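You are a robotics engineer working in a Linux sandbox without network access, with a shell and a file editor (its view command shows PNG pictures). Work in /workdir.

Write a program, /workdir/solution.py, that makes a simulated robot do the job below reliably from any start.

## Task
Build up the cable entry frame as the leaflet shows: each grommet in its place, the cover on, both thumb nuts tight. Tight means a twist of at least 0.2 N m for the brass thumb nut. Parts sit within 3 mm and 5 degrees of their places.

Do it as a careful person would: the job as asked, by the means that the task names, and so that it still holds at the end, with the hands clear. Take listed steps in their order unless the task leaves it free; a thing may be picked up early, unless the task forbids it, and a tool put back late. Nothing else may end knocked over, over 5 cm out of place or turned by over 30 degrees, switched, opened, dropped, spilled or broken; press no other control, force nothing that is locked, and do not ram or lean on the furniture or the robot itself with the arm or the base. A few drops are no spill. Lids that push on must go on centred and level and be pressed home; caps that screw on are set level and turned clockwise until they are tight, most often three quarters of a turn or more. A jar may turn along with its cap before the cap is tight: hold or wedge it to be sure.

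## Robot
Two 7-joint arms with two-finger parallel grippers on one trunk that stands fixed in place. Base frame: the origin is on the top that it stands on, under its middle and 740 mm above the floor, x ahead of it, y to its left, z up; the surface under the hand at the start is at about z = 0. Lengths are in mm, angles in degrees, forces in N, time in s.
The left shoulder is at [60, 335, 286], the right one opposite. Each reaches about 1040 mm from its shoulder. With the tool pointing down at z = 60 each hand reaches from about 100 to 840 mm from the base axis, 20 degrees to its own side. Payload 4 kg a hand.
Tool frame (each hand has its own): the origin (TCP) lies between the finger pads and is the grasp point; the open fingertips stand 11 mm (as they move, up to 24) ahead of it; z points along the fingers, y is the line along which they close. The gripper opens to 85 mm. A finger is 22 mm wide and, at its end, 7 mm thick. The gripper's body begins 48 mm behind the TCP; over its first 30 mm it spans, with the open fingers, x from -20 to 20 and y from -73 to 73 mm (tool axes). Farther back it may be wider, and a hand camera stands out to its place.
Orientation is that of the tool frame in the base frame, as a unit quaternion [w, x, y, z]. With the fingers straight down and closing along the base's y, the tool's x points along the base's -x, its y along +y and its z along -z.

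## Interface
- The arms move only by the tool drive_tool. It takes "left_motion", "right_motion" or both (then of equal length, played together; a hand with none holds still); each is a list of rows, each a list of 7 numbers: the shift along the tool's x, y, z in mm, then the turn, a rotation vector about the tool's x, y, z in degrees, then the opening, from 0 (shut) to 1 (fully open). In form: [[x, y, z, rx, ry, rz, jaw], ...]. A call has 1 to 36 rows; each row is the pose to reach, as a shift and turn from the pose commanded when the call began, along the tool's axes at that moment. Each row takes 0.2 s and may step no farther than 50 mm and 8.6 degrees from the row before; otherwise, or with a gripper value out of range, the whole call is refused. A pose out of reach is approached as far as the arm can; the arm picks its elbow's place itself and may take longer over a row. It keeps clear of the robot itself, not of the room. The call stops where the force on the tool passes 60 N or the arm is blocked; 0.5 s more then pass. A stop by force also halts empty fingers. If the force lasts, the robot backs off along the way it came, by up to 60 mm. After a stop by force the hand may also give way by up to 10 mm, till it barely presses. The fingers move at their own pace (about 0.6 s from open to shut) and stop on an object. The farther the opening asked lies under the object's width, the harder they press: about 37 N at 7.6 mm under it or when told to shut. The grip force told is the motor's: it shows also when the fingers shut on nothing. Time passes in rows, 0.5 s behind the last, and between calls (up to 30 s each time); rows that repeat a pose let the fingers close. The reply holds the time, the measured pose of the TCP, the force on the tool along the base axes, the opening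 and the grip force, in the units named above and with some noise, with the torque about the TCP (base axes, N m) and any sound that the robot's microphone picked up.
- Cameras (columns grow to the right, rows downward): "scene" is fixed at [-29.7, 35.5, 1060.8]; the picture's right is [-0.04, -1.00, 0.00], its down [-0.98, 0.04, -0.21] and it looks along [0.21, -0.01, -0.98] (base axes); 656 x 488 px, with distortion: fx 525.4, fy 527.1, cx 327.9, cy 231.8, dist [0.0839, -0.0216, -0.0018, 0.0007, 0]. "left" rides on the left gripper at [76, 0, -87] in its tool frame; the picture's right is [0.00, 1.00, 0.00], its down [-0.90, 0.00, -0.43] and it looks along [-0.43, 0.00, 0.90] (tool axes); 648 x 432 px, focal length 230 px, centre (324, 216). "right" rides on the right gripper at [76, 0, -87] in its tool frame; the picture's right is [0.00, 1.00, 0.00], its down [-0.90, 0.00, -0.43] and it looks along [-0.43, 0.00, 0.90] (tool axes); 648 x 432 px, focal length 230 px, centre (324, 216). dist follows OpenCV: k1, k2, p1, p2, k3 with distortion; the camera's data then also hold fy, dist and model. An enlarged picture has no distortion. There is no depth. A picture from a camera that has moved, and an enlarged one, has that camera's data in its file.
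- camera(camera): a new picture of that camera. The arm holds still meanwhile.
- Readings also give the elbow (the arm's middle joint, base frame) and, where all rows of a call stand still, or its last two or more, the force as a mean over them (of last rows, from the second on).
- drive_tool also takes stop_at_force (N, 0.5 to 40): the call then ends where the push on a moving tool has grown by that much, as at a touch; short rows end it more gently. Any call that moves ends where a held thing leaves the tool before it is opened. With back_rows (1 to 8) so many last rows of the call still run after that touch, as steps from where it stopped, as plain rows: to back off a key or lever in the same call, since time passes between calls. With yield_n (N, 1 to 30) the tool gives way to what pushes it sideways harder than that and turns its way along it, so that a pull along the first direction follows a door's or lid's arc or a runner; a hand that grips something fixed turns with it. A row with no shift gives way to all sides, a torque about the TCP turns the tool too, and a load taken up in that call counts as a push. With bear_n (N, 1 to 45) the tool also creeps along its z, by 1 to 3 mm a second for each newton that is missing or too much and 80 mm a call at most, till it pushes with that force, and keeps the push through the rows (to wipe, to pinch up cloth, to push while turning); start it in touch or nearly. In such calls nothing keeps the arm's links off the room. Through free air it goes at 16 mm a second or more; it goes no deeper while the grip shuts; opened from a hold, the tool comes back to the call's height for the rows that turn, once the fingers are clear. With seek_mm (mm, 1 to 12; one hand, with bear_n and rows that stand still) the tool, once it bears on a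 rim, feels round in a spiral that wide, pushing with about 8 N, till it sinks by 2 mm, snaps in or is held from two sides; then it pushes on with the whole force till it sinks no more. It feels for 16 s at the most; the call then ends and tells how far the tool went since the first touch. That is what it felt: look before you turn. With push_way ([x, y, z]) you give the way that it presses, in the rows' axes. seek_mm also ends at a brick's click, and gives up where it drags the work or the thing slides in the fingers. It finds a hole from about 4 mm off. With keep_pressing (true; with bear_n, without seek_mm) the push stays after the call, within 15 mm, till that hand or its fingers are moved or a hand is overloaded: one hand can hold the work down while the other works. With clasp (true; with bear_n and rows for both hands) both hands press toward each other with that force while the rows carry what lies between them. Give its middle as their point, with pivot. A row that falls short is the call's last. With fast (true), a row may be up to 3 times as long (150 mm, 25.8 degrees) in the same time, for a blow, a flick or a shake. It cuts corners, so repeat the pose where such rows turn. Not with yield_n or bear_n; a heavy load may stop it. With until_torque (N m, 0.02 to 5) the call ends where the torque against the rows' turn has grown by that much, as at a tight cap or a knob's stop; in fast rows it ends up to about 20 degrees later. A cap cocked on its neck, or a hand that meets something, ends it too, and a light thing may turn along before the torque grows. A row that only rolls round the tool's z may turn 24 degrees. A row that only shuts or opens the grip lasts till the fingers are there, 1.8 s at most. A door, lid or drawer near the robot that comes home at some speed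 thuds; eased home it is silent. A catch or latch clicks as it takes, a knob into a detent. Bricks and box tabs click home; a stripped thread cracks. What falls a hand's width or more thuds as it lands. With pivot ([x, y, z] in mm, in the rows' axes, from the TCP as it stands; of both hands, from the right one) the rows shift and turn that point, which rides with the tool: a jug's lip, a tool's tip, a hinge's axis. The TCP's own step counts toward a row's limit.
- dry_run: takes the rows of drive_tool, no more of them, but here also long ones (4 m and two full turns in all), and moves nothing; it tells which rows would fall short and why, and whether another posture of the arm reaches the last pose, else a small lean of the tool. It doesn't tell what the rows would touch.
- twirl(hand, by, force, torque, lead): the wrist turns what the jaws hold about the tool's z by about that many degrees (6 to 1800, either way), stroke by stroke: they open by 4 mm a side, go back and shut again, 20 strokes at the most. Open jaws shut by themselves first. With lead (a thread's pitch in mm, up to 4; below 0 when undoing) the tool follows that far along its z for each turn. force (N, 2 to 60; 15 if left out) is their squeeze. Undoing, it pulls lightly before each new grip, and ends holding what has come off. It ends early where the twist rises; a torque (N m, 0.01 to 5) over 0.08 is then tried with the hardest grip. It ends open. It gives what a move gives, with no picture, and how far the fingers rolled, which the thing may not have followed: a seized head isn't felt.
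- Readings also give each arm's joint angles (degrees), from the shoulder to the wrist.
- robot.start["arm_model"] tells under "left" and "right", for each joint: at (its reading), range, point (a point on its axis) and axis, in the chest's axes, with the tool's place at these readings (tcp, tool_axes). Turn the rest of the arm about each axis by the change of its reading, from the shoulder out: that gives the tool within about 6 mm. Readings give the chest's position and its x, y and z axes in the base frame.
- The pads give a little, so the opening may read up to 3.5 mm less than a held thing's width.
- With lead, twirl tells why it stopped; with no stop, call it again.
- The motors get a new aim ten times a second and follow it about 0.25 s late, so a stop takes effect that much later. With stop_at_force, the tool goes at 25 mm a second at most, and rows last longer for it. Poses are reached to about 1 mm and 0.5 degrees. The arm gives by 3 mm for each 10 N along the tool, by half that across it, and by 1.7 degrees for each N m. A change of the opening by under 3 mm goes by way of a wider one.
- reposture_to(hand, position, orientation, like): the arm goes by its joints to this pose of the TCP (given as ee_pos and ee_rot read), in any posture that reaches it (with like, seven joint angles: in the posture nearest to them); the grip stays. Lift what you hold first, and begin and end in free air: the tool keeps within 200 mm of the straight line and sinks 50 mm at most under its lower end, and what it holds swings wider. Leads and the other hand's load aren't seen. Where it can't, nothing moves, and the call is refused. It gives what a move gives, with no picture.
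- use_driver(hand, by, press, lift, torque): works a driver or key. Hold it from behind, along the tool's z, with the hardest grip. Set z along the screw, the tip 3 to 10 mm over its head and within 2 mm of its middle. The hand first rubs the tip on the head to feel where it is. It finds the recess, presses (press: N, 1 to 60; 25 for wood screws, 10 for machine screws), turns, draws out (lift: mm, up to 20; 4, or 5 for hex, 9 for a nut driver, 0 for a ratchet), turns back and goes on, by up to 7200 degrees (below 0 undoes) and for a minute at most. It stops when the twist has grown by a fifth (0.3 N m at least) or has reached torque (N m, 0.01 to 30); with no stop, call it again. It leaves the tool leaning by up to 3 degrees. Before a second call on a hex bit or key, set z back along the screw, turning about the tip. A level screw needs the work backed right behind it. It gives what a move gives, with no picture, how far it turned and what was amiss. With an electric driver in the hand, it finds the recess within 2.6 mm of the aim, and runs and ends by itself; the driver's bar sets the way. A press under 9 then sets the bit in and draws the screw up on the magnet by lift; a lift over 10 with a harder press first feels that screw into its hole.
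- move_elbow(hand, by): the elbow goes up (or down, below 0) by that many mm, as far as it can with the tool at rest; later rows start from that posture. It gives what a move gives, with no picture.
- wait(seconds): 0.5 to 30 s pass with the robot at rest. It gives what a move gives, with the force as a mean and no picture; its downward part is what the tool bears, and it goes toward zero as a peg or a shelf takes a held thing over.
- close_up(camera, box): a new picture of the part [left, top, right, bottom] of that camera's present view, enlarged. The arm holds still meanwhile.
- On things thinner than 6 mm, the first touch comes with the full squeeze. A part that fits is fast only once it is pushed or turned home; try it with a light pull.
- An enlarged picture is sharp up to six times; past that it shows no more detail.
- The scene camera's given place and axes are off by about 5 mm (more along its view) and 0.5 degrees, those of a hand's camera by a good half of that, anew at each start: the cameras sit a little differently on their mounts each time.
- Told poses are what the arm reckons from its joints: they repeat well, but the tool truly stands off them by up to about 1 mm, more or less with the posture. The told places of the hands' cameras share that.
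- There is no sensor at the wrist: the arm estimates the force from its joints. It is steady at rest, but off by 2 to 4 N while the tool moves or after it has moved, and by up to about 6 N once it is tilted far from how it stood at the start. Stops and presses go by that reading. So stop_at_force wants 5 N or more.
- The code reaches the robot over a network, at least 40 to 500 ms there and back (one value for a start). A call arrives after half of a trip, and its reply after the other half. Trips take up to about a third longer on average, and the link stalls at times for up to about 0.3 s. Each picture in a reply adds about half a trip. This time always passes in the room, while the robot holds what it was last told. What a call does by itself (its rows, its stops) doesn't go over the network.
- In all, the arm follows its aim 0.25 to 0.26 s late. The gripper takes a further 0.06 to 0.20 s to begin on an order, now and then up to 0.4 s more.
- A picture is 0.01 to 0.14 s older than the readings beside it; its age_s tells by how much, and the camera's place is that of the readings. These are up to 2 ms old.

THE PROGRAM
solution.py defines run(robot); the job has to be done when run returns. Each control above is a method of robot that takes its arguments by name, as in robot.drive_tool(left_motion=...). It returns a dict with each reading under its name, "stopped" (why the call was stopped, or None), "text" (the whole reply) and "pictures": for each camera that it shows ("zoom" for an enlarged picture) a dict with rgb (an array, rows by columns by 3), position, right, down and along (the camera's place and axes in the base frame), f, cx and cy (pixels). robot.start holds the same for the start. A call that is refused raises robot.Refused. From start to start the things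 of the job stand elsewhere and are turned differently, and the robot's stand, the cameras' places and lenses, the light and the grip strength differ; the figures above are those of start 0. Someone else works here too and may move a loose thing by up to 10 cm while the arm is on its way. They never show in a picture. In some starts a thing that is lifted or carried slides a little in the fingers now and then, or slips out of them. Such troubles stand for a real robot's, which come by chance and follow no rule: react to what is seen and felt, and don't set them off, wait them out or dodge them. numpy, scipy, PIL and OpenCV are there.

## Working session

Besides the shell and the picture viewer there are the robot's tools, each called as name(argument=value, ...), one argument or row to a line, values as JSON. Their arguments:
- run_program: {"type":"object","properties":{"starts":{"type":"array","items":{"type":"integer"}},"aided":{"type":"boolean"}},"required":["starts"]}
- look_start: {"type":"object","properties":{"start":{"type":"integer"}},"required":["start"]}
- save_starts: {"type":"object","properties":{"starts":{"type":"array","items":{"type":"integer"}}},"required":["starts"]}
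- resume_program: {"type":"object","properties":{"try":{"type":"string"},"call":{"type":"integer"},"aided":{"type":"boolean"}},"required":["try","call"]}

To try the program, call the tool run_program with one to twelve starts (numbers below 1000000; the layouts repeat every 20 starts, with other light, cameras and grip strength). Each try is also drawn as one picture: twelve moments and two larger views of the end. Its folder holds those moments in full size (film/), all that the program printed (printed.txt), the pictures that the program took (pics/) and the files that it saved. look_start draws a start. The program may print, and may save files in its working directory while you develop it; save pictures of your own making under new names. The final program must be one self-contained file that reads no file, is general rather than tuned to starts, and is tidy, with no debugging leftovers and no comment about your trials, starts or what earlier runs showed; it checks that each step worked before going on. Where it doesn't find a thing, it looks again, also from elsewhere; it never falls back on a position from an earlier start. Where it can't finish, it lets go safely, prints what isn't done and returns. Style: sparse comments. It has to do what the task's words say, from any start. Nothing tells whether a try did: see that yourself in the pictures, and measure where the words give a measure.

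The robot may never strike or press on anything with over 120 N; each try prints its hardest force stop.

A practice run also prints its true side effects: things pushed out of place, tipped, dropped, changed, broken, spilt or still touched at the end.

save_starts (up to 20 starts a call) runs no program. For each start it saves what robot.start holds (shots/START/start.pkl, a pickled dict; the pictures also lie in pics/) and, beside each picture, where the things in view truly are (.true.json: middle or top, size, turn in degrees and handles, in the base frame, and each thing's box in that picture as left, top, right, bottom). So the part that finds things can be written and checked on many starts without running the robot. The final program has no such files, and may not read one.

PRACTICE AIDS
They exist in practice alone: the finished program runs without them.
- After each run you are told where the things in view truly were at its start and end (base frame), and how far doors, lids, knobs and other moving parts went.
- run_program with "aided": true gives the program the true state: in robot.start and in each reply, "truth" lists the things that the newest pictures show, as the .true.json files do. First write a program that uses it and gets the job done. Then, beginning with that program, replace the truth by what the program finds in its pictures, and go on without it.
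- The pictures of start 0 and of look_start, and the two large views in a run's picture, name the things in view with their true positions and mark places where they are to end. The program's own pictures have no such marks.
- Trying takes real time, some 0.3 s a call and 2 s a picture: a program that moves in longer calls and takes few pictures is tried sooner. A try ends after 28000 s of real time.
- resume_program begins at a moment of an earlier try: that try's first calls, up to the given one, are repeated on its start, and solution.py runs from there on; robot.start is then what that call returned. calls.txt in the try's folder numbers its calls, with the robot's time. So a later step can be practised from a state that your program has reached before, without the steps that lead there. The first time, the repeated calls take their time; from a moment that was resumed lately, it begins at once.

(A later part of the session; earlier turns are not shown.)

run_program(
  starts=[0,1,2,3,4,5,6,7,8,9],
  aided=true,
)

```text
start 0: the program ran to its end; ended at 27 s after 26 calls; force stops 0; side effects: none; picture: runs/010_start0/film.png
truly, at the start (base frame, mm): grey grommet middle [416.0, -6.0, 12.0], turned -115.0 degrees; blue grommet middle [438.0, 371.0, 12.0], turned -111.0 degrees; black grommet middle [400.0, 114.0, 12.0], turned -34.0 degrees; grey grommet middle [159.0, 37.0, 12.0], turned 43.0 degrees; red grommet middle [230.0, 71.0, 12.0], turned 86.0 degrees; green grommet middle [205.0, 213.0, 12.0], turned -19.0 degrees; red grommet middle [167.0, 98.0, 12.0], turned 165.0 degrees; grey grommet middle [386.0, 454.0, 12.0], turned 87.0 degrees; blue grommet middle [218.0, 124.0, 12.0], turned 89.0 degrees; black grommet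 middle [141.0, -108.0, 12.0], turned 157.0 degrees; frame cover middle [570.0, 321.0, 7.0], turned 163.0 degrees; brass thumb nut middle [403.0, 47.0, 8.0], turned 91.0 degrees; brass thumb nut middle [261.0, -142.0, 12.0], turned -108.0 degrees; leaflet middle [556.0, 36.0, 133.0], turned -89.0 degrees; white parts tray middle [318.0, -189.0, 6.0], turned -90.0 degrees; white parts tray middle [310.0, 325.0, 6.0], turned -90.0 degrees
truly, at the end (base frame, mm): grey grommet middle [416.0, -6.0, 12.0], turned -115.0 degrees; blue grommet middle [438.0, 371.0, 12.0], turned -111.0 degrees; black grommet middle [400.0, 114.0, 12.0], turned -34.0 degrees; grey grommet middle [159.0, 37.0, 12.0], turned 43.0 degrees; red grommet middle [230.0, 71.0, 12.0], turned 86.0 degrees; green grommet middle [205.0, 213.0, 12.0], turned -19.0 degrees; red grommet middle [167.0, 98.0, 12.0], turned 165.0 degrees; grey grommet middle [386.0, 454.0, 12.0], turned 87.0 degrees; blue grommet middle [218.0, 124.0, 12.0], turned 89.0 degrees; black grommet middle [141.0, -108.0, 12.0], turned 157.0 degrees; frame cover middle [570.0, 321.0, 7.0], turned 163.0 degrees; brass thumb nut middle [403.0, 47.0, 8.0], turned 91.0 degrees; brass thumb nut middle [261.0, -142.0, 12.0], turned -108.0 degrees; white parts tray middle [318.0, -189.0, 6.0], turned -90.0 degrees; white parts tray middle [310.0, 325.0, 6.0], turned -90.0 degrees; leaflet middle [556.0, 36.0, 133.0], turned -89.0 degrees
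mount 0.88 [ 72.5   -1.87 -86.6 ]
mount 0.87 [ 74.16  -0.35 -81.1 ]

start 1: the program ran to its end; ended at 32 s after 26 calls; force stops 0; side effects: none; picture: runs/010_start1/film.png
truly, at the start (base frame, mm): grey grommet middle [406.0, -194.0, 12.0], turned 138.0 degrees; blue grommet middle [146.0, 15.0, 12.0], turned -73.0 degrees; black grommet middle [158.0, 93.0, 12.0], turned 115.0 degrees; grey grommet middle [197.0, 235.0, 12.0], turned -134.0 degrees; red grommet middle [404.0, -257.0, 12.0], turned 112.0 degrees; green grommet middle [332.0, 129.0, 16.0], turned 129.0 degrees; red grommet middle [212.0, 41.0, 12.0], turned -156.0 degrees; grey grommet middle [463.0, 249.0, 12.0], turned 40.0 degrees; blue grommet middle [218.0, -132.0, 12.0], turned 28.0 degrees; black grommet middle [160.0, -175.0, 12.0], turned -152.0 degrees; frame cover middle [544.0, 65.0, 7.0], turned 139.0 degrees; brass thumb nut middle [388.0, -107.0, 8.0], turned -173.0 degrees; brass thumb nut middle [170.0, -280.0, 8.0], turned -52.0 degrees; leaflet middle [572.0, -276.0, 133.0], turned -86.0 degrees; white parts tray middle [310.0, -345.0, 6.0], turned -90.0 degrees; white parts tray middle [325.0, 144.0, 6.0], turned -92.0 degrees
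truly, at the end (base frame, mm): grey grommet middle [406.0, -194.0, 12.0], turned 138.0 degrees; blue grommet middle [146.0, 15.0, 12.0], turned -73.0 degrees; black grommet middle [158.0, 93.0, 12.0], turned 115.0 degrees; grey grommet middle [197.0, 235.0, 12.0], turned -134.0 degrees; red grommet middle [404.0, -257.0, 12.0], turned 112.0 degrees; green grommet middle [332.0, 129.0, 16.0], turned 129.0 degrees; red grommet middle [212.0, 41.0, 12.0], turned -156.0 degrees; grey grommet middle [463.0, 249.0, 12.0], turned 40.0 degrees; blue grommet middle [218.0, -132.0, 12.0], turned 28.0 degrees; black grommet middle [160.0, -175.0, 12.0], turned -152.0 degrees; frame cover middle [544.0, 65.0, 7.0], turned 139.0 degrees; brass thumb nut middle [388.0, -107.0, 8.0], turned -173.0 degrees; brass thumb nut middle [170.0, -280.0, 8.0], turned -52.0 degrees; white parts tray middle [310.0, -345.0, 6.0], turned -90.0 degrees; leaflet middle [572.0, -276.0, 133.0], turned -86.0 degrees; white parts tray middle [325.0, 144.0, 6.0], turned -92.0 degrees
mount 0.87 [ 78.56  -1.28 -90.59]
mount 0.91 [ 76.57   1.24 -89.04]

start 2: the program ran to its end; ended at 32 s after 28 calls; force stops 0; side effects: none; picture: runs/010_start2/film.png
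truly, at the start (base frame, mm): grey grommet middle [147.0, 50.0, 12.0], turned -45.0 degrees; blue grommet middle [499.0, 257.0, 12.0], turned 90.0 degrees; black grommet middle [529.0, 356.0, 12.0], turned -37.0 degrees; grey grommet middle [437.0, 451.0, 12.0], turned 125.0 degrees; red grommet middle [247.0, -277.0, 12.0], turned -48.0 degrees; green grommet middle [119.0, 227.0, 12.0], turned -170.0 degrees; red grommet middle [190.0, 206.0, 12.0], turned -106.0 degrees; grey grommet middle [427.0, 266.0, 12.0], turned 2.0 degrees; blue grommet middle [230.0, 97.0, 12.0], turned 99.0 degrees; black grommet middle [228.0, -10.0, 12.0], turned -121.0 degrees; frame cover middle [414.0, 130.0, 7.0], turned -99.0 degrees; brass thumb nut middle [158.0, -35.0, 8.0], turned 157.0 degrees; brass thumb nut middle [189.0, -94.0, 8.0], turned 177.0 degrees; leaflet middle [583.0, -14.0, 133.0], turned -87.0 degrees; white parts tray middle [310.0, -145.0, 6.0], turned -90.0 degrees; white parts tray middle [310.0, 325.0, 6.0], turned -90.0 degrees
truly, at the end (base frame, mm): grey grommet middle [147.0, 50.0, 12.0], turned -45.0 degrees; blue grommet middle [499.0, 257.0, 12.0], turned 90.0 degrees; black grommet middle [529.0, 356.0, 12.0], turned -37.0 degrees; grey grommet middle [437.0, 451.0, 12.0], turned 125.0 degrees; red grommet middle [247.0, -277.0, 12.0], turned -48.0 degrees; green grommet middle [119.0, 227.0, 12.0], turned -170.0 degrees; red grommet middle [190.0, 206.0, 12.0], turned -106.0 degrees; grey grommet middle [427.0, 266.0, 12.0], turned 2.0 degrees; blue grommet middle [230.0, 97.0, 12.0], turned 99.0 degrees; black grommet middle [228.0, -10.0, 12.0], turned -121.0 degrees; frame cover middle [414.0, 130.0, 7.0], turned -99.0 degrees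; brass thumb nut middle [158.0, -35.0, 8.0], turned 157.0 degrees; brass thumb nut middle [189.0, -94.0, 8.0], turned 177.0 degrees; white parts tray middle [310.0, -145.0, 6.0], turned -90.0 degrees; white parts tray middle [310.0, 325.0, 6.0], turned -90.0 degrees; leaflet middle [583.0, -14.0, 133.0], turned -87.0 degrees
mount 0.89 [ 75.6   -0.69 -87.61]
mount 0.87 [ 76.63  -2.8  -86.99]

start 3: the program ran to its end; ended at 25 s after 27 calls; force stops 0; side effects: none; picture: runs/010_start3/film.png
truly, at the start (base frame, mm): grey grommet middle [208.0, -126.0, 12.0], turned 4.0 degrees; blue grommet middle [173.0, -49.0, 12.0], turned -125.0 degrees; black grommet middle [437.0, -19.0, 12.0], turned 69.0 degrees; grey grommet middle [230.0, 335.0, 16.0], turned -150.0 degrees; red grommet middle [421.0, 103.0, 12.0], turned 15.0 degrees; green grommet middle [248.0, 270.0, 16.0], turned -128.0 degrees; red grommet middle [340.0, 137.0, 12.0], turned -161.0 degrees; grey grommet middle [184.0, 115.0, 12.0], turned 111.0 degrees; blue grommet middle [238.0, -40.0, 12.0], turned -3.0 degrees; black grommet middle [418.0, 36.0, 12.0], turned 95.0 degrees; frame cover middle [431.0, 341.0, 7.0], turned -97.0 degrees; brass thumb nut middle [425.0, -209.0, 8.0], turned -150.0 degrees; brass thumb nut middle [357.0, -415.0, 8.0], turned -81.0 degrees; leaflet middle [572.0, -69.0, 133.0], turned -92.0 degrees; white parts tray middle [310.0, -245.0, 6.0], turned -90.0 degrees; white parts tray middle [280.0, 273.0, 6.0], turned -89.0 degrees
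truly, at the end (base frame, mm): grey grommet middle [208.0, -126.0, 12.0], turned 4.0 degrees; blue grommet middle [173.0, -49.0, 12.0], turned -125.0 degrees; black grommet middle [437.0, -19.0, 12.0], turned 69.0 degrees; grey grommet middle [230.0, 335.0, 16.0], turned -150.0 degrees; red grommet middle [421.0, 103.0, 12.0], turned 15.0 degrees; green grommet middle [248.0, 270.0, 16.0], turned -128.0 degrees; red grommet middle [340.0, 137.0, 12.0], turned -161.0 degrees; grey grommet middle [184.0, 115.0, 12.0], turned 111.0 degrees; blue grommet middle [238.0, -40.0, 12.0], turned -3.0 degrees; black grommet middle [418.0, 36.0, 12.0], turned 95.0 degrees; frame cover middle [431.0, 341.0, 7.0], turned -97.0 degrees; brass thumb nut middle [425.0, -209.0, 8.0], turned -150.0 degrees; brass thumb nut middle [357.0, -415.0, 8.0], turned -81.0 degrees; white parts tray middle [310.0, -245.0, 6.0], turned -90.0 degrees; leaflet middle [572.0, -69.0, 133.0], turned -92.0 degrees; white parts tray middle [280.0, 273.0, 6.0], turned -89.0 degrees
mount 0.90 [ 75.34   2.39 -83.41]
mount 0.90 [ 72.87  -0.23 -82.85]

start 4: the program ran to its end; ended at 25 s after 26 calls; force stops 0; side effects: none; picture: runs/010_start4/film.png
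truly, at the start (base frame, mm): grey grommet middle [152.0, 86.0, 12.0], turned 71.0 degrees; blue grommet middle [157.0, 448.0, 12.0], turned -1.0 degrees; black grommet middle [444.0, 451.0, 12.0], turned -67.0 degrees; grey grommet middle [207.0, 395.0, 12.0], turned 36.0 degrees; red grommet middle [226.0, 59.0, 12.0], turned -127.0 degrees; green grommet middle [232.0, 193.0, 12.0], turned -168.0 degrees; red grommet middle [184.0, -32.0, 12.0], turned -14.0 degrees; grey grommet middle [412.0, 67.0, 12.0], turned -64.0 degrees; blue grommet middle [430.0, -195.0, 12.0], turned -173.0 degrees; black grommet middle [138.0, -261.0, 12.0], turned 170.0 degrees; frame cover middle [491.0, 368.0, 7.0], turned 179.0 degrees; brass thumb nut middle [309.0, -182.0, 12.0], turned -9.0 degrees; brass thumb nut middle [415.0, -84.0, 8.0], turned -142.0 degrees; leaflet middle [564.0, 100.0, 133.0], turned -86.0 degrees; white parts tray middle [310.0, -145.0, 6.0], turned -90.0 degrees; white parts tray middle [310.0, 325.0, 6.0], turned -90.0 degrees
truly, at the end (base frame, mm): grey grommet middle [152.0, 86.0, 12.0], turned 71.0 degrees; blue grommet middle [157.0, 448.0, 12.0], turned -1.0 degrees; black grommet middle [444.0, 451.0, 12.0], turned -67.0 degrees; grey grommet middle [207.0, 395.0, 12.0], turned 36.0 degrees; red grommet middle [226.0, 59.0, 12.0], turned -127.0 degrees; green grommet middle [232.0, 193.0, 12.0], turned -168.0 degrees; red grommet middle [184.0, -32.0, 12.0], turned -14.0 degrees; grey grommet middle [412.0, 67.0, 12.0], turned -64.0 degrees; blue grommet middle [430.0, -195.0, 12.0], turned -173.0 degrees; black grommet middle [138.0, -261.0, 12.0], turned 170.0 degrees; frame cover middle [491.0, 368.0, 7.0], turned 179.0 degrees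; brass thumb nut middle [309.0, -182.0, 12.0], turned -9.0 degrees; brass thumb nut middle [415.0, -84.0, 8.0], turned -142.0 degrees; white parts tray middle [310.0, -145.0, 6.0], turned -90.0 degrees; white parts tray middle [310.0, 325.0, 6.0], turned -90.0 degrees; leaflet middle [564.0, 100.0, 133.0], turned -86.0 degrees
mount 0.88 [ 77.25   0.36 -90.44]
mount 0.88 [ 75.81  -0.5  -83.6 ]

start 5: the program ran to its end; ended at 26 s after 26 calls; force stops 0; side effects: none; picture: runs/010_start5/film.png
truly, at the start (base frame, mm): grey grommet middle [191.0, -7.0, 12.0], turned -88.0 degrees; blue grommet middle [396.0, -32.0, 12.0], turned 61.0 degrees; black grommet middle [234.0, -15.0, 12.0], turned 39.0 degrees; grey grommet middle [388.0, 36.0, 12.0], turned -126.0 degrees; red grommet middle [381.0, -423.0, 12.0], turned -90.0 degrees; green grommet middle [297.0, 231.0, 16.0], turned 103.0 degrees; red grommet middle [123.0, 201.0, 12.0], turned 25.0 degrees; grey grommet middle [486.0, 185.0, 12.0], turned -45.0 degrees; blue grommet middle [381.0, -144.0, 12.0], turned -47.0 degrees; black grommet middle [176.0, -297.0, 12.0], turned 107.0 degrees; frame cover middle [435.0, 209.0, 7.0], turned -96.0 degrees; brass thumb nut middle [431.0, -144.0, 8.0], turned -54.0 degrees; brass thumb nut middle [225.0, -321.0, 10.0], turned -108.0 degrees; leaflet middle [604.0, -85.0, 133.0], turned -85.0 degrees; white parts tray middle [305.0, -290.0, 6.0], turned -89.0 degrees; white parts tray middle [310.0, 175.0, 6.0], turned -90.0 degrees
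truly, at the end (base frame, mm): grey grommet middle [191.0, -7.0, 12.0], turned -88.0 degrees; blue grommet middle [396.0, -32.0, 12.0], turned 61.0 degrees; black grommet middle [234.0, -15.0, 12.0], turned 39.0 degrees; grey grommet middle [388.0, 36.0, 12.0], turned -126.0 degrees; red grommet middle [381.0, -423.0, 12.0], turned -90.0 degrees; green grommet middle [297.0, 231.0, 16.0], turned 103.0 degrees; red grommet middle [123.0, 201.0, 12.0], turned 25.0 degrees; grey grommet middle [486.0, 185.0, 12.0], turned -45.0 degrees; blue grommet middle [381.0, -144.0, 12.0], turned -47.0 degrees; black grommet middle [176.0, -297.0, 12.0], turned 107.0 degrees; frame cover middle [435.0, 209.0, 7.0], turned -96.0 degrees; brass thumb nut middle [431.0, -144.0, 8.0], turned -54.0 degrees; brass thumb nut middle [225.0, -321.0, 10.0], turned -108.0 degrees; white parts tray middle [305.0, -290.0, 6.0], turned -89.0 degrees; leaflet middle [604.0, -85.0, 133.0], turned -85.0 degrees; white parts tray middle [310.0, 175.0, 6.0], turned -90.0 degrees
mount 0.89 [ 75.31  -0.07 -84.34]
mount 0.90 [ 77.08   2.84 -89.72]

start 6: the program ran to its end; ended at 31 s after 27 calls; force stops 0; side effects: none; picture: runs/010_start6/film.png
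truly, at the start (base frame, mm): grey grommet middle [390.0, -52.0, 12.0], turned -35.0 degrees; blue grommet middle [113.0, 165.0, 12.0], turned 23.0 degrees; black grommet middle [184.0, 44.0, 12.0], turned 106.0 degrees; grey grommet middle [375.0, 115.0, 12.0], turned -145.0 degrees; red grommet middle [147.0, -168.0, 16.0], turned 82.0 degrees; green grommet middle [171.0, 171.0, 12.0], turned 38.0 degrees; red grommet middle [355.0, 50.0, 12.0], turned 17.0 degrees; grey grommet middle [222.0, 234.0, 16.0], turned 41.0 degrees; blue grommet middle [232.0, -358.0, 12.0], turned 26.0 degrees; black grommet middle [312.0, -7.0, 12.0], turned 79.0 degrees; frame cover middle [367.0, 299.0, 7.0], turned -91.0 degrees; brass thumb nut middle [393.0, -189.0, 8.0], turned -118.0 degrees; brass thumb nut middle [325.0, -77.0, 8.0], turned -72.0 degrees; leaflet middle [546.0, -60.0, 133.0], turned -83.0 degrees; white parts tray middle [260.0, 275.0, 6.0], turned -90.0 degrees; white parts tray middle [138.0, -153.0, 6.0], turned -114.0 degrees
truly, at the end (base frame, mm): grey grommet middle [390.0, -52.0, 12.0], turned -35.0 degrees; blue grommet middle [113.0, 165.0, 12.0], turned 23.0 degrees; black grommet middle [184.0, 44.0, 12.0], turned 106.0 degrees; grey grommet middle [375.0, 115.0, 12.0], turned -145.0 degrees; red grommet middle [147.0, -168.0, 16.0], turned 82.0 degrees; green grommet middle [171.0, 171.0, 12.0], turned 38.0 degrees; red grommet middle [355.0, 50.0, 12.0], turned 17.0 degrees; grey grommet middle [222.0, 234.0, 16.0], turned 41.0 degrees; blue grommet middle [232.0, -358.0, 12.0], turned 26.0 degrees; black grommet middle [312.0, -7.0, 12.0], turned 79.0 degrees; frame cover middle [367.0, 299.0, 7.0], turned -91.0 degrees; brass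 thumb nut middle [393.0, -189.0, 8.0], turned -118.0 degrees; brass thumb nut middle [325.0, -77.0, 8.0], turned -72.0 degrees; leaflet middle [546.0, -60.0, 133.0], turned -83.0 degrees; white parts tray middle [138.0, -153.0, 6.0], turned -114.0 degrees; white parts tray middle [260.0, 275.0, 6.0], turned -90.0 degrees
mount 0.91 [ 75.94  -1.27 -80.07]
mount 0.87 [ 76.15  -2.4  -86.04]

start 7: the program ran to its end; ended at 33 s after 26 calls; force stops 0; side effects: none; picture: runs/010_start7/film.png
truly, at the start (base frame, mm): grey grommet middle [322.0, -50.0, 12.0], turned 87.0 degrees; blue grommet middle [368.0, 86.0, 12.0], turned 9.0 degrees; black grommet middle [187.0, 379.0, 12.0], turned -59.0 degrees; grey grommet middle [363.0, 21.0, 12.0], turned 64.0 degrees; red grommet middle [368.0, -297.0, 12.0], turned -88.0 degrees; green grommet middle [370.0, -76.0, 12.0], turned 179.0 degrees; red grommet middle [221.0, 190.0, 16.0], turned -115.0 degrees; grey grommet middle [65.0, 139.0, 12.0], turned -7.0 degrees; blue grommet middle [159.0, -47.0, 12.0], turned -27.0 degrees; black grommet middle [171.0, 42.0, 12.0], turned 123.0 degrees; frame cover middle [397.0, 251.0, 7.0], turned 103.0 degrees; brass thumb nut middle [304.0, 32.0, 9.0], turned -166.0 degrees; brass thumb nut middle [138.0, -206.0, 8.0], turned 9.0 degrees; leaflet middle [530.0, -100.0, 133.0], turned -95.0 degrees; white parts tray middle [263.0, 216.0, 6.0], turned -100.0 degrees; white parts tray middle [260.0, -245.0, 6.0], turned -90.0 degrees
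truly, at the end (base frame, mm): grey grommet middle [322.0, -50.0, 12.0], turned 87.0 degrees; blue grommet middle [368.0, 86.0, 12.0], turned 9.0 degrees; black grommet middle [187.0, 379.0, 12.0], turned -59.0 degrees; grey grommet middle [363.0, 21.0, 12.0], turned 64.0 degrees; red grommet middle [368.0, -297.0, 12.0], turned -88.0 degrees; green grommet middle [370.0, -76.0, 12.0], turned 179.0 degrees; red grommet middle [221.0, 190.0, 16.0], turned -115.0 degrees; grey grommet middle [65.0, 139.0, 12.0], turned -7.0 degrees; blue grommet middle [159.0, -47.0, 12.0], turned -27.0 degrees; black grommet middle [171.0, 42.0, 12.0], turned 123.0 degrees; frame cover middle [397.0, 251.0, 7.0], turned 103.0 degrees; brass thumb nut middle [304.0, 32.0, 9.0], turned -166.0 degrees; brass thumb nut middle [138.0, -206.0, 8.0], turned 9.0 degrees; leaflet middle [530.0, -100.0, 133.0], turned -95.0 degrees; white parts tray middle [260.0, -245.0, 6.0], turned -90.0 degrees; white parts tray middle [263.0, 216.0, 6.0], turned -100.0 degrees
mount 0.91 [ 75.52   1.72 -86.5 ]
mount 0.88 [ 77.89  -1.12 -88.45]

start 8: the program ran to its end; ended at 33 s after 27 calls; force stops 0; side effects: none; picture: runs/010_start8/film.png
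truly, at the start (base frame, mm): grey grommet middle [361.0, -39.0, 12.0], turned 150.0 degrees; blue grommet middle [197.0, 97.0, 12.0], turned 29.0 degrees; black grommet middle [435.0, 126.0, 12.0], turned -166.0 degrees; grey grommet middle [140.0, 95.0, 12.0], turned -136.0 degrees; red grommet middle [418.0, -19.0, 12.0], turned 59.0 degrees; green grommet middle [398.0, 431.0, 12.0], turned -83.0 degrees; red grommet middle [449.0, 339.0, 12.0], turned 63.0 degrees; grey grommet middle [295.0, 267.0, 16.0], turned -78.0 degrees; blue grommet middle [394.0, 46.0, 12.0], turned -140.0 degrees; black grommet middle [387.0, -153.0, 12.0], turned -82.0 degrees; frame cover middle [508.0, 251.0, 7.0], turned -167.0 degrees; brass thumb nut middle [184.0, -314.0, 8.0], turned 139.0 degrees; brass thumb nut middle [244.0, -131.0, 12.0], turned -87.0 degrees; leaflet middle [593.0, -59.0, 133.0], turned -82.0 degrees; white parts tray middle [248.0, -177.0, 6.0], turned -100.0 degrees; white parts tray middle [327.0, 270.0, 6.0], turned -91.0 degrees
truly, at the end (base frame, mm): grey grommet middle [361.0, -39.0, 12.0], turned 150.0 degrees; blue grommet middle [197.0, 97.0, 12.0], turned 29.0 degrees; black grommet middle [435.0, 126.0, 12.0], turned -166.0 degrees; grey grommet middle [140.0, 95.0, 12.0], turned -136.0 degrees; red grommet middle [418.0, -19.0, 12.0], turned 59.0 degrees; green grommet middle [398.0, 431.0, 12.0], turned -83.0 degrees; red grommet middle [449.0, 339.0, 12.0], turned 63.0 degrees; grey grommet middle [295.0, 267.0, 16.0], turned -78.0 degrees; blue grommet middle [394.0, 46.0, 12.0], turned -140.0 degrees; black grommet middle [387.0, -153.0, 12.0], turned -82.0 degrees; frame cover middle [508.0, 251.0, 7.0], turned -167.0 degrees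; brass thumb nut middle [184.0, -314.0, 8.0], turned 139.0 degrees; brass thumb nut middle [244.0, -131.0, 12.0], turned -87.0 degrees; white parts tray middle [248.0, -177.0, 6.0], turned -100.0 degrees; white parts tray middle [327.0, 270.0, 6.0], turned -91.0 degrees; leaflet middle [593.0, -59.0, 133.0], turned -82.0 degrees
mount 0.88 [ 80.18  -1.42 -88.48]
mount 0.86 [ 75.47   0.35 -91.2 ]

start 9: the program ran to its end; ended at 26 s after 26 calls; force stops 0; side effects: none; picture: runs/010_start9/film.png
truly, at the start (base frame, mm): grey grommet middle [361.0, 83.0, 12.0], turned 24.0 degrees; blue grommet middle [360.0, 200.0, 12.0], turned 48.0 degrees; black grommet middle [176.0, -51.0, 12.0], turned 11.0 degrees; grey grommet middle [81.0, 154.0, 12.0], turned -86.0 degrees; red grommet middle [392.0, -253.0, 12.0], turned 8.0 degrees; green grommet middle [142.0, 73.0, 12.0], turned 57.0 degrees; red grommet middle [160.0, 358.0, 12.0], turned -163.0 degrees; grey grommet middle [116.0, 440.0, 12.0], turned 108.0 degrees; blue grommet middle [109.0, -209.0, 12.0], turned -122.0 degrees; black grommet middle [345.0, -6.0, 12.0], turned -175.0 degrees; frame cover middle [424.0, 353.0, 7.0], turned -91.0 degrees; brass thumb nut middle [313.0, -133.0, 12.0], turned 90.0 degrees; brass thumb nut middle [141.0, -110.0, 8.0], turned 116.0 degrees; leaflet middle [531.0, 11.0, 133.0], turned -85.0 degrees; white parts tray middle [260.0, 275.0, 6.0], turned -90.0 degrees; white parts tray middle [260.0, -195.0, 6.0], turned -90.0 degrees
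truly, at the end (base frame, mm): grey grommet middle [361.0, 83.0, 12.0], turned 24.0 degrees; blue grommet middle [360.0, 200.0, 12.0], turned 48.0 degrees; black grommet middle [176.0, -51.0, 12.0], turned 11.0 degrees; grey grommet middle [81.0, 154.0, 12.0], turned -86.0 degrees; red grommet middle [392.0, -253.0, 12.0], turned 8.0 degrees; green grommet middle [142.0, 73.0, 12.0], turned 57.0 degrees; red grommet middle [160.0, 358.0, 12.0], turned -163.0 degrees; grey grommet middle [116.0, 440.0, 12.0], turned 108.0 degrees; blue grommet middle [109.0, -209.0, 12.0], turned -122.0 degrees; black grommet middle [345.0, -6.0, 12.0], turned -175.0 degrees; frame cover middle [424.0, 353.0, 7.0], turned -91.0 degrees; brass thumb nut middle [313.0, -133.0, 12.0], turned 90.0 degrees; brass thumb nut middle [141.0, -110.0, 8.0], turned 116.0 degrees; white parts tray middle [260.0, -195.0, 6.0], turned -90.0 degrees; leaflet middle [531.0, 11.0, 133.0], turned -85.0 degrees; white parts tray middle [260.0, 275.0, 6.0], turned -90.0 degrees
mount 0.90 [ 73.2    0.21 -83.37]
mount 0.90 [ 77.93   1.   -93.14]
```

run_program(
  starts=[10,11,12,13,14,15,16,17,18,19],
  aided=true,
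)

```text
start 10: the program ran to its end; ended at 26 s after 27 calls; force stops 0; side effects: none; picture: runs/011_start10/film.png
truly, at the start (base frame, mm): grey grommet middle [112.0, -168.0, 12.0], turned -161.0 degrees; blue grommet middle [196.0, 89.0, 12.0], turned 16.0 degrees; black grommet middle [436.0, 306.0, 12.0], turned -86.0 degrees; grey grommet middle [106.0, 235.0, 12.0], turned -155.0 degrees; red grommet middle [187.0, -267.0, 12.0], turned -133.0 degrees; green grommet middle [335.0, 111.0, 12.0], turned -176.0 degrees; red grommet middle [130.0, 133.0, 12.0], turned -48.0 degrees; grey grommet middle [401.0, 427.0, 12.0], turned -14.0 degrees; blue grommet middle [390.0, -197.0, 12.0], turned -80.0 degrees; black grommet middle [317.0, -59.0, 16.0], turned 141.0 degrees; frame cover middle [375.0, 303.0, 7.0], turned -89.0 degrees; brass thumb nut middle [335.0, 35.0, 8.0], turned 153.0 degrees; brass thumb nut middle [136.0, -67.0, 8.0], turned -152.0 degrees; leaflet middle [539.0, -4.0, 133.0], turned -96.0 degrees; white parts tray middle [276.0, -125.0, 6.0], turned -88.0 degrees; white parts tray middle [260.0, 325.0, 6.0], turned -90.0 degrees
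truly, at the end (base frame, mm): grey grommet middle [112.0, -168.0, 12.0], turned -161.0 degrees; blue grommet middle [196.0, 89.0, 12.0], turned 16.0 degrees; black grommet middle [436.0, 306.0, 12.0], turned -86.0 degrees; grey grommet middle [106.0, 235.0, 12.0], turned -155.0 degrees; red grommet middle [187.0, -267.0, 12.0], turned -133.0 degrees; green grommet middle [335.0, 111.0, 12.0], turned -176.0 degrees; red grommet middle [130.0, 133.0, 12.0], turned -48.0 degrees; grey grommet middle [401.0, 427.0, 12.0], turned -14.0 degrees; blue grommet middle [390.0, -197.0, 12.0], turned -80.0 degrees; black grommet middle [317.0, -59.0, 16.0], turned 141.0 degrees; frame cover middle [375.0, 303.0, 7.0], turned -89.0 degrees; brass thumb nut middle [335.0, 35.0, 8.0], turned 153.0 degrees; brass thumb nut middle [136.0, -67.0, 8.0], turned -152.0 degrees; white parts tray middle [276.0, -125.0, 6.0], turned -88.0 degrees; white parts tray middle [260.0, 325.0, 6.0], turned -90.0 degrees; leaflet middle [539.0, -4.0, 133.0], turned -96.0 degrees
mount 0.86 [ 74.14  -1.13 -87.51]
mount 0.91 [ 78.65   0.24 -88.44]

start 11: the program ran to its end; ended at 38 s after 27 calls; force stops 0; side effects: none; picture: runs/011_start11/film.png
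truly, at the start (base frame, mm): grey grommet middle [221.0, -95.0, 12.0], turned -69.0 degrees; blue grommet middle [200.0, 386.0, 12.0], turned -131.0 degrees; black grommet middle [116.0, 245.0, 12.0], turned 48.0 degrees; grey grommet middle [381.0, 136.0, 12.0], turned 32.0 degrees; red grommet middle [353.0, -72.0, 16.0], turned 27.0 degrees; green grommet middle [444.0, 279.0, 12.0], turned -34.0 degrees; red grommet middle [220.0, 187.0, 12.0], turned 52.0 degrees; grey grommet middle [381.0, 199.0, 12.0], turned -142.0 degrees; blue grommet middle [177.0, 265.0, 12.0], turned 56.0 degrees; black grommet middle [405.0, 66.0, 12.0], turned 95.0 degrees; frame cover middle [288.0, 579.0, 7.0], turned -158.0 degrees; brass thumb nut middle [426.0, 157.0, 8.0], turned -91.0 degrees; brass thumb nut middle [187.0, 135.0, 8.0], turned 47.0 degrees; leaflet middle [586.0, 61.0, 133.0], turned -94.0 degrees; white parts tray middle [350.0, -71.0, 6.0], turned -77.0 degrees; white parts tray middle [310.0, 425.0, 6.0], turned -90.0 degrees
truly, at the end (base frame, mm): grey grommet middle [221.0, -95.0, 12.0], turned -69.0 degrees; blue grommet middle [200.0, 386.0, 12.0], turned -131.0 degrees; black grommet middle [116.0, 245.0, 12.0], turned 48.0 degrees; grey grommet middle [381.0, 136.0, 12.0], turned 32.0 degrees; red grommet middle [353.0, -72.0, 16.0], turned 27.0 degrees; green grommet middle [444.0, 279.0, 12.0], turned -34.0 degrees; red grommet middle [220.0, 187.0, 12.0], turned 52.0 degrees; grey grommet middle [381.0, 199.0, 12.0], turned -142.0 degrees; blue grommet middle [177.0, 265.0, 12.0], turned 56.0 degrees; black grommet middle [405.0, 66.0, 12.0], turned 95.0 degrees; frame cover middle [288.0, 579.0, 7.0], turned -158.0 degrees; brass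 thumb nut middle [426.0, 157.0, 8.0], turned -91.0 degrees; brass thumb nut middle [187.0, 135.0, 8.0], turned 47.0 degrees; white parts tray middle [310.0, 425.0, 6.0], turned -90.0 degrees; white parts tray middle [350.0, -71.0, 6.0], turned -77.0 degrees; leaflet middle [586.0, 61.0, 133.0], turned -94.0 degrees
mount 0.85 [ 75.34  -2.82 -86.57]
mount 0.88 [ 75.29  -1.75 -83.38]

start 12: the program ran to its end; ended at 38 s after 27 calls; force stops 0; side effects: none; picture: runs/011_start12/film.png
truly, at the start (base frame, mm): grey grommet middle [351.0, 32.0, 12.0], turned 162.0 degrees; blue grommet middle [143.0, -140.0, 12.0], turned -53.0 degrees; black grommet middle [381.0, 361.0, 12.0], turned 59.0 degrees; grey grommet middle [49.0, 246.0, 12.0], turned -156.0 degrees; red grommet middle [465.0, -273.0, 12.0], turned 148.0 degrees; green grommet middle [380.0, 141.0, 12.0], turned -59.0 degrees; red grommet middle [423.0, 85.0, 12.0], turned -133.0 degrees; grey grommet middle [172.0, -65.0, 12.0], turned -95.0 degrees; blue grommet middle [363.0, 97.0, 12.0], turned -89.0 degrees; black grommet middle [374.0, -328.0, 12.0], turned 163.0 degrees; frame cover middle [315.0, 436.0, 7.0], turned -8.0 degrees; brass thumb nut middle [168.0, 8.0, 8.0], turned -153.0 degrees; brass thumb nut middle [306.0, 81.0, 9.0], turned -43.0 degrees; white parts tray middle [260.0, 275.0, 6.0], turned -90.0 degrees; leaflet middle [561.0, -23.0, 133.0], turned -92.0 degrees; white parts tray middle [260.0, -195.0, 6.0], turned -90.0 degrees
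truly, at the end (base frame, mm): grey grommet middle [351.0, 32.0, 12.0], turned 162.0 degrees; blue grommet middle [143.0, -140.0, 12.0], turned -53.0 degrees; black grommet middle [381.0, 361.0, 12.0], turned 59.0 degrees; grey grommet middle [49.0, 246.0, 12.0], turned -156.0 degrees; red grommet middle [465.0, -273.0, 12.0], turned 148.0 degrees; green grommet middle [380.0, 141.0, 12.0], turned -59.0 degrees; red grommet middle [423.0, 85.0, 12.0], turned -133.0 degrees; grey grommet middle [172.0, -65.0, 12.0], turned -95.0 degrees; blue grommet middle [363.0, 97.0, 12.0], turned -89.0 degrees; black grommet middle [374.0, -328.0, 12.0], turned 163.0 degrees; frame cover middle [315.0, 436.0, 7.0], turned -8.0 degrees; brass thumb nut middle [168.0, 8.0, 8.0], turned -153.0 degrees; brass thumb nut middle [306.0, 81.0, 9.0], turned -43.0 degrees; white parts tray middle [260.0, -195.0, 6.0], turned -90.0 degrees; white parts tray middle [260.0, 275.0, 6.0], turned -90.0 degrees; leaflet middle [561.0, -23.0, 133.0], turned -92.0 degrees
mount 0.92 [ 73.13  -1.18 -78.33]
mount 0.84 [ 75.12   0.18 -86.18]

start 13: the program ran to its end; ended at 28 s after 27 calls; force stops 0; side effects: none; picture: runs/011_start13/film.png
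truly, at the start (base frame, mm): grey grommet middle [370.0, -117.0, 16.0], turned -1.0 degrees; blue grommet middle [202.0, 103.0, 12.0], turned 63.0 degrees; black grommet middle [385.0, 261.0, 12.0], turned -110.0 degrees; grey grommet middle [249.0, 300.0, 16.0], turned -161.0 degrees; red grommet middle [200.0, 36.0, 12.0], turned -132.0 degrees; green grommet middle [140.0, 99.0, 12.0], turned -150.0 degrees; red grommet middle [466.0, 303.0, 12.0], turned -122.0 degrees; grey grommet middle [398.0, 147.0, 12.0], turned 66.0 degrees; blue grommet middle [253.0, 153.0, 12.0], turned -40.0 degrees; black grommet middle [161.0, -163.0, 12.0], turned 104.0 degrees; frame cover middle [427.0, 451.0, 7.0], turned 117.0 degrees; brass thumb nut middle [369.0, 71.0, 8.0], turned -99.0 degrees; brass thumb nut middle [440.0, -5.0, 8.0], turned 147.0 degrees; leaflet middle [585.0, 8.0, 133.0], turned -89.0 degrees; white parts tray middle [324.0, -159.0, 6.0], turned -85.0 degrees; white parts tray middle [215.0, 349.0, 6.0], turned -92.0 degrees
truly, at the end (base frame, mm): grey grommet middle [370.0, -117.0, 16.0], turned -1.0 degrees; blue grommet middle [202.0, 103.0, 12.0], turned 63.0 degrees; black grommet middle [385.0, 261.0, 12.0], turned -110.0 degrees; grey grommet middle [249.0, 300.0, 16.0], turned -161.0 degrees; red grommet middle [200.0, 36.0, 12.0], turned -132.0 degrees; green grommet middle [140.0, 99.0, 12.0], turned -150.0 degrees; red grommet middle [466.0, 303.0, 12.0], turned -122.0 degrees; grey grommet middle [398.0, 147.0, 12.0], turned 66.0 degrees; blue grommet middle [253.0, 153.0, 12.0], turned -40.0 degrees; black grommet middle [161.0, -163.0, 12.0], turned 104.0 degrees; frame cover middle [427.0, 451.0, 7.0], turned 117.0 degrees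; brass thumb nut middle [369.0, 71.0, 8.0], turned -99.0 degrees; brass thumb nut middle [440.0, -5.0, 8.0], turned 147.0 degrees; white parts tray middle [324.0, -159.0, 6.0], turned -85.0 degrees; white parts tray middle [215.0, 349.0, 6.0], turned -92.0 degrees; leaflet middle [585.0, 8.0, 133.0], turned -89.0 degrees
mount 0.89 [ 78.38   2.63 -93.23]
mount 0.89 [ 74.47  -2.63 -86.56]

start 14: the program ran to its end; ended at 35 s after 27 calls; force stops 0; side effects: none; picture: runs/011_start14/film.png
truly, at the start (base frame, mm): grey grommet middle [316.0, -367.0, 16.0], turned 66.0 degrees; blue grommet middle [371.0, 234.0, 12.0], turned -84.0 degrees; black grommet middle [154.0, -138.0, 12.0], turned -41.0 degrees; grey grommet middle [152.0, -78.0, 12.0], turned 169.0 degrees; red grommet middle [111.0, -250.0, 12.0], turned 115.0 degrees; green grommet middle [277.0, 300.0, 12.0], turned 121.0 degrees; red grommet middle [354.0, -189.0, 12.0], turned -7.0 degrees; grey grommet middle [150.0, 128.0, 12.0], turned 59.0 degrees; blue grommet middle [205.0, -98.0, 12.0], turned -118.0 degrees; black grommet middle [297.0, -424.0, 16.0], turned 103.0 degrees; frame cover middle [378.0, 83.0, 7.0], turned 82.0 degrees; brass thumb nut middle [189.0, -303.0, 10.0], turned 152.0 degrees; brass thumb nut middle [401.0, -446.0, 8.0], turned -162.0 degrees; leaflet middle [555.0, -179.0, 133.0], turned -88.0 degrees; notebook middle [555.0, 310.0, 7.0], turned 6.0 degrees
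truly, at the end (base frame, mm): grey grommet middle [316.0, -367.0, 16.0], turned 66.0 degrees; blue grommet middle [371.0, 234.0, 12.0], turned -84.0 degrees; black grommet middle [154.0, -138.0, 12.0], turned -41.0 degrees; grey grommet middle [152.0, -78.0, 12.0], turned 169.0 degrees; red grommet middle [111.0, -250.0, 12.0], turned 115.0 degrees; green grommet middle [277.0, 300.0, 12.0], turned 121.0 degrees; red grommet middle [354.0, -189.0, 12.0], turned -7.0 degrees; grey grommet middle [150.0, 128.0, 12.0], turned 59.0 degrees; blue grommet middle [205.0, -98.0, 12.0], turned -118.0 degrees; black grommet middle [297.0, -424.0, 16.0], turned 103.0 degrees; frame cover middle [378.0, 83.0, 7.0], turned 82.0 degrees; brass thumb nut middle [189.0, -303.0, 10.0], turned 152.0 degrees; brass thumb nut middle [401.0, -446.0, 8.0], turned -162.0 degrees; leaflet middle [555.0, -179.0, 133.0], turned -88.0 degrees; white parts tray middle [264.0, -355.0, 6.0], turned -97.0 degrees; notebook middle [555.0, 310.0, 7.0], turned 6.0 degrees
mount 0.87 [ 74.05  -0.96 -84.45]
mount 0.89 [ 72.43  -1.43 -87.43]

start 15: the program ran to its end; ended at 25 s after 26 calls; force stops 0; side effects: none; picture: runs/011_start15/film.png
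truly, at the start (base frame, mm): grey grommet middle [222.0, -363.0, 12.0], turned 59.0 degrees; blue grommet middle [194.0, 417.0, 12.0], turned -64.0 degrees; black grommet middle [395.0, 149.0, 12.0], turned -46.0 degrees; grey grommet middle [319.0, 213.0, 16.0], turned -91.0 degrees; red grommet middle [366.0, -173.0, 16.0], turned 90.0 degrees; green grommet middle [78.0, 203.0, 12.0], turned -127.0 degrees; red grommet middle [213.0, 79.0, 12.0], turned -175.0 degrees; grey grommet middle [206.0, 171.0, 12.0], turned -173.0 degrees; blue grommet middle [179.0, -33.0, 12.0], turned 136.0 degrees; black grommet middle [174.0, -90.0, 12.0], turned -127.0 degrees; frame cover middle [420.0, 278.0, 7.0], turned -83.0 degrees; brass thumb nut middle [419.0, 63.0, 8.0], turned 126.0 degrees; brass thumb nut middle [417.0, -9.0, 8.0], turned 141.0 degrees; leaflet middle [591.0, -84.0, 133.0], turned -86.0 degrees; white parts tray middle [310.0, -195.0, 6.0], turned -90.0 degrees; white parts tray middle [310.0, 275.0, 6.0], turned -90.0 degrees
truly, at the end (base frame, mm): grey grommet middle [222.0, -363.0, 12.0], turned 59.0 degrees; blue grommet middle [194.0, 417.0, 12.0], turned -64.0 degrees; black grommet middle [395.0, 149.0, 12.0], turned -46.0 degrees; grey grommet middle [319.0, 213.0, 16.0], turned -91.0 degrees; red grommet middle [366.0, -173.0, 16.0], turned 90.0 degrees; green grommet middle [78.0, 203.0, 12.0], turned -127.0 degrees; red grommet middle [213.0, 79.0, 12.0], turned -175.0 degrees; grey grommet middle [206.0, 171.0, 12.0], turned -173.0 degrees; blue grommet middle [179.0, -33.0, 12.0], turned 136.0 degrees; black grommet middle [174.0, -90.0, 12.0], turned -127.0 degrees; frame cover middle [420.0, 278.0, 7.0], turned -83.0 degrees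; brass thumb nut middle [419.0, 63.0, 8.0], turned 126.0 degrees; brass thumb nut middle [417.0, -9.0, 8.0], turned 141.0 degrees; white parts tray middle [310.0, -195.0, 6.0], turned -90.0 degrees; white parts tray middle [310.0, 275.0, 6.0], turned -90.0 degrees; leaflet middle [591.0, -84.0, 133.0], turned -86.0 degrees
mount 0.86 [ 78.03   0.02 -90.57]
mount 0.89 [ 74.9   -1.14 -86.65]

start 16: the program ran to its end; ended at 30 s after 28 calls; force stops 0; side effects: none; picture: runs/011_start16/film.png
truly, at the start (base frame, mm): grey grommet middle [379.0, -20.0, 12.0], turned -114.0 degrees; blue grommet middle [246.0, 281.0, 16.0], turned 147.0 degrees; black grommet middle [273.0, 6.0, 12.0], turned 88.0 degrees; grey grommet middle [225.0, 375.0, 12.0], turned 94.0 degrees; red grommet middle [203.0, -395.0, 12.0], turned 0.0 degrees; green grommet middle [330.0, 276.0, 12.0], turned -81.0 degrees; red grommet middle [97.0, 112.0, 12.0], turned -5.0 degrees; grey grommet middle [191.0, 285.0, 16.0], turned 67.0 degrees; blue grommet middle [329.0, -36.0, 12.0], turned 176.0 degrees; black grommet middle [115.0, 31.0, 12.0], turned 155.0 degrees; frame cover middle [378.0, 150.0, 7.0], turned -89.0 degrees; brass thumb nut middle [360.0, -209.0, 8.0], turned 23.0 degrees; brass thumb nut middle [325.0, -83.0, 8.0], turned -24.0 degrees; leaflet middle [517.0, -46.0, 133.0], turned -93.0 degrees; notebook middle [505.0, 410.0, 7.0], turned 6.0 degrees; white parts tray middle [210.0, -245.0, 6.0], turned -90.0 degrees
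truly, at the end (base frame, mm): grey grommet middle [379.0, -20.0, 12.0], turned -114.0 degrees; blue grommet middle [246.0, 281.0, 16.0], turned 147.0 degrees; black grommet middle [273.0, 6.0, 12.0], turned 88.0 degrees; grey grommet middle [225.0, 375.0, 12.0], turned 94.0 degrees; red grommet middle [203.0, -395.0, 12.0], turned 0.0 degrees; green grommet middle [330.0, 276.0, 12.0], turned -81.0 degrees; red grommet middle [97.0, 112.0, 12.0], turned -5.0 degrees; grey grommet middle [191.0, 285.0, 16.0], turned 67.0 degrees; blue grommet middle [329.0, -36.0, 12.0], turned 176.0 degrees; black grommet middle [115.0, 31.0, 12.0], turned 155.0 degrees; frame cover middle [378.0, 150.0, 7.0], turned -89.0 degrees; brass thumb nut middle [360.0, -209.0, 8.0], turned 23.0 degrees; brass thumb nut middle [325.0, -83.0, 8.0], turned -24.0 degrees; leaflet middle [517.0, -46.0, 133.0], turned -93.0 degrees; white parts tray middle [210.0, -245.0, 6.0], turned -90.0 degrees; notebook middle [505.0, 410.0, 7.0], turned 6.0 degrees
mount 0.86 [ 80.86  -0.95 -93.42]
mount 0.89 [ 76.3   -1.2  -83.67]

start 17: the program ran to its end; ended at 36 s after 27 calls; force stops 0; side effects: none; picture: runs/011_start17/film.png
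truly, at the start (base frame, mm): grey grommet middle [394.0, -43.0, 12.0], turned 135.0 degrees; blue grommet middle [193.0, -112.0, 12.0], turned 85.0 degrees; black grommet middle [358.0, 201.0, 16.0], turned 14.0 degrees; grey grommet middle [415.0, 44.0, 12.0], turned 57.0 degrees; red grommet middle [357.0, -512.0, 12.0], turned -143.0 degrees; green grommet middle [83.0, 103.0, 12.0], turned -142.0 degrees; red grommet middle [379.0, -162.0, 12.0], turned -121.0 degrees; grey grommet middle [174.0, 122.0, 12.0], turned -78.0 degrees; blue grommet middle [377.0, -238.0, 12.0], turned 94.0 degrees; black grommet middle [71.0, -166.0, 12.0], turned -146.0 degrees; frame cover middle [562.0, 84.0, 7.0], turned -178.0 degrees; brass thumb nut middle [261.0, -288.0, 12.0], turned 35.0 degrees; brass thumb nut middle [185.0, -450.0, 8.0], turned 35.0 degrees; leaflet middle [566.0, -248.0, 133.0], turned -98.0 degrees; white parts tray middle [310.0, -345.0, 6.0], turned -90.0 degrees; white parts tray middle [319.0, 163.0, 6.0], turned -92.0 degrees
truly, at the end (base frame, mm): grey grommet middle [394.0, -43.0, 12.0], turned 135.0 degrees; blue grommet middle [193.0, -112.0, 12.0], turned 85.0 degrees; black grommet middle [358.0, 201.0, 16.0], turned 14.0 degrees; grey grommet middle [415.0, 44.0, 12.0], turned 57.0 degrees; red grommet middle [357.0, -512.0, 12.0], turned -143.0 degrees; green grommet middle [83.0, 103.0, 12.0], turned -142.0 degrees; red grommet middle [379.0, -162.0, 12.0], turned -121.0 degrees; grey grommet middle [174.0, 122.0, 12.0], turned -78.0 degrees; blue grommet middle [377.0, -238.0, 12.0], turned 94.0 degrees; black grommet middle [71.0, -166.0, 12.0], turned -146.0 degrees; frame cover middle [562.0, 84.0, 7.0], turned -178.0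 degrees; brass thumb nut middle [261.0, -288.0, 12.0], turned 35.0 degrees; brass thumb nut middle [185.0, -450.0, 8.0], turned 35.0 degrees; leaflet middle [566.0, -248.0, 133.0], turned -98.0 degrees; white parts tray middle [310.0, -345.0, 6.0], turned -90.0 degrees; white parts tray middle [319.0, 163.0, 6.0], turned -92.0 degrees
mount 0.87 [ 77.06  -1.58 -86.  ]
mount 0.90 [ 72.73  -0.35 -87.86]

start 18: the program ran to its end; ended at 33 s after 27 calls; force stops 0; side effects: none; picture: runs/011_start18/film.png
truly, at the start (base frame, mm): grey grommet middle [218.0, -129.0, 12.0], turned 6.0 degrees; blue grommet middle [387.0, -76.0, 12.0], turned -46.0 degrees; black grommet middle [383.0, -140.0, 12.0], turned 62.0 degrees; grey grommet middle [88.0, 82.0, 12.0], turned -171.0 degrees; red grommet middle [304.0, -420.0, 12.0], turned 46.0 degrees; green grommet middle [212.0, 263.0, 12.0], turned -20.0 degrees; red grommet middle [577.0, 107.0, 12.0], turned 67.0 degrees; grey grommet middle [303.0, 246.0, 16.0], turned -4.0 degrees; blue grommet middle [158.0, -185.0, 12.0], turned 105.0 degrees; black grommet middle [261.0, -332.0, 12.0], turned 90.0 degrees; frame cover middle [493.0, 181.0, 7.0], turned -17.0 degrees; brass thumb nut middle [226.0, -41.0, 8.0], turned 143.0 degrees; brass thumb nut middle [341.0, -291.0, 12.0], turned -45.0 degrees; leaflet middle [549.0, -165.0, 133.0], turned -87.0 degrees; white parts tray middle [338.0, -280.0, 6.0], turned -82.0 degrees; white parts tray middle [297.0, 194.0, 6.0], turned -91.0 degrees
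truly, at the end (base frame, mm): grey grommet middle [218.0, -129.0, 12.0], turned 6.0 degrees; blue grommet middle [387.0, -76.0, 12.0], turned -46.0 degrees; black grommet middle [383.0, -140.0, 12.0], turned 62.0 degrees; grey grommet middle [88.0, 82.0, 12.0], turned -171.0 degrees; red grommet middle [304.0, -420.0, 12.0], turned 46.0 degrees; green grommet middle [212.0, 263.0, 12.0], turned -20.0 degrees; red grommet middle [577.0, 107.0, 12.0], turned 67.0 degrees; grey grommet middle [303.0, 246.0, 16.0], turned -4.0 degrees; blue grommet middle [158.0, -185.0, 12.0], turned 105.0 degrees; black grommet middle [261.0, -332.0, 12.0], turned 90.0 degrees; frame cover middle [493.0, 181.0, 7.0], turned -17.0 degrees; brass thumb nut middle [226.0, -41.0, 8.0], turned 143.0 degrees; brass thumb nut middle [341.0, -291.0, 12.0], turned -45.0 degrees; leaflet middle [549.0, -165.0, 133.0], turned -87.0 degrees; white parts tray middle [338.0, -280.0, 6.0], turned -82.0 degrees; white parts tray middle [297.0, 194.0, 6.0], turned -91.0 degrees
mount 0.88 [ 75.95   1.1  -84.48]
mount 0.89 [ 75.11   0.85 -82.9 ]

start 19: the program ran to its end; ended at 41 s after 27 calls; force stops 0; side effects: none; picture: runs/011_start19/film.png
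truly, at the start (base frame, mm): grey grommet middle [166.0, -358.0, 12.0], turned -95.0 degrees; blue grommet middle [429.0, 232.0, 12.0], turned 25.0 degrees; black grommet middle [259.0, 219.0, 16.0], turned -15.0 degrees; grey grommet middle [442.0, 177.0, 12.0], turned -155.0 degrees; red grommet middle [233.0, 16.0, 12.0], turned -56.0 degrees; green grommet middle [85.0, 200.0, 12.0], turned 179.0 degrees; red grommet middle [207.0, -133.0, 12.0], turned -153.0 degrees; grey grommet middle [406.0, 97.0, 12.0], turned -37.0 degrees; blue grommet middle [411.0, -224.0, 12.0], turned 16.0 degrees; black grommet middle [294.0, -435.0, 12.0], turned -135.0 degrees; frame cover middle [413.0, -72.0, 7.0], turned 79.0 degrees; brass thumb nut middle [140.0, -248.0, 8.0], turned 1.0 degrees; brass thumb nut middle [287.0, -406.0, 8.0], turned -91.0 degrees; white parts tray middle [310.0, -294.0, 6.0], turned -90.0 degrees; leaflet middle [568.0, -134.0, 133.0], turned -94.0 degrees
truly, at the end (base frame, mm): grey grommet middle [166.0, -358.0, 12.0], turned -95.0 degrees; blue grommet middle [429.0, 232.0, 12.0], turned 25.0 degrees; black grommet middle [259.0, 219.0, 16.0], turned -15.0 degrees; grey grommet middle [442.0, 177.0, 12.0], turned -155.0 degrees; red grommet middle [233.0, 16.0, 12.0], turned -56.0 degrees; green grommet middle [85.0, 200.0, 12.0], turned 179.0 degrees; red grommet middle [207.0, -133.0, 12.0], turned -153.0 degrees; grey grommet middle [406.0, 97.0, 12.0], turned -37.0 degrees; blue grommet middle [411.0, -224.0, 12.0], turned 16.0 degrees; black grommet middle [294.0, -435.0, 12.0], turned -135.0 degrees; frame cover middle [413.0, -72.0, 7.0], turned 79.0 degrees; brass thumb nut middle [140.0, -248.0, 8.0], turned 1.0 degrees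; brass thumb nut middle [287.0, -406.0, 8.0], turned -91.0 degrees; white parts tray middle [310.0, -294.0, 6.0], turned -90.0 degrees; leaflet middle [568.0, -134.0, 133.0], turned -94.0 degrees; white parts tray middle [310.0, 175.0, 6.0], turned -90.0 degrees
mount 0.89 [ 77.4   -0.62 -90.89]
mount 0.91 [ 73.6    1.04 -81.66]
```

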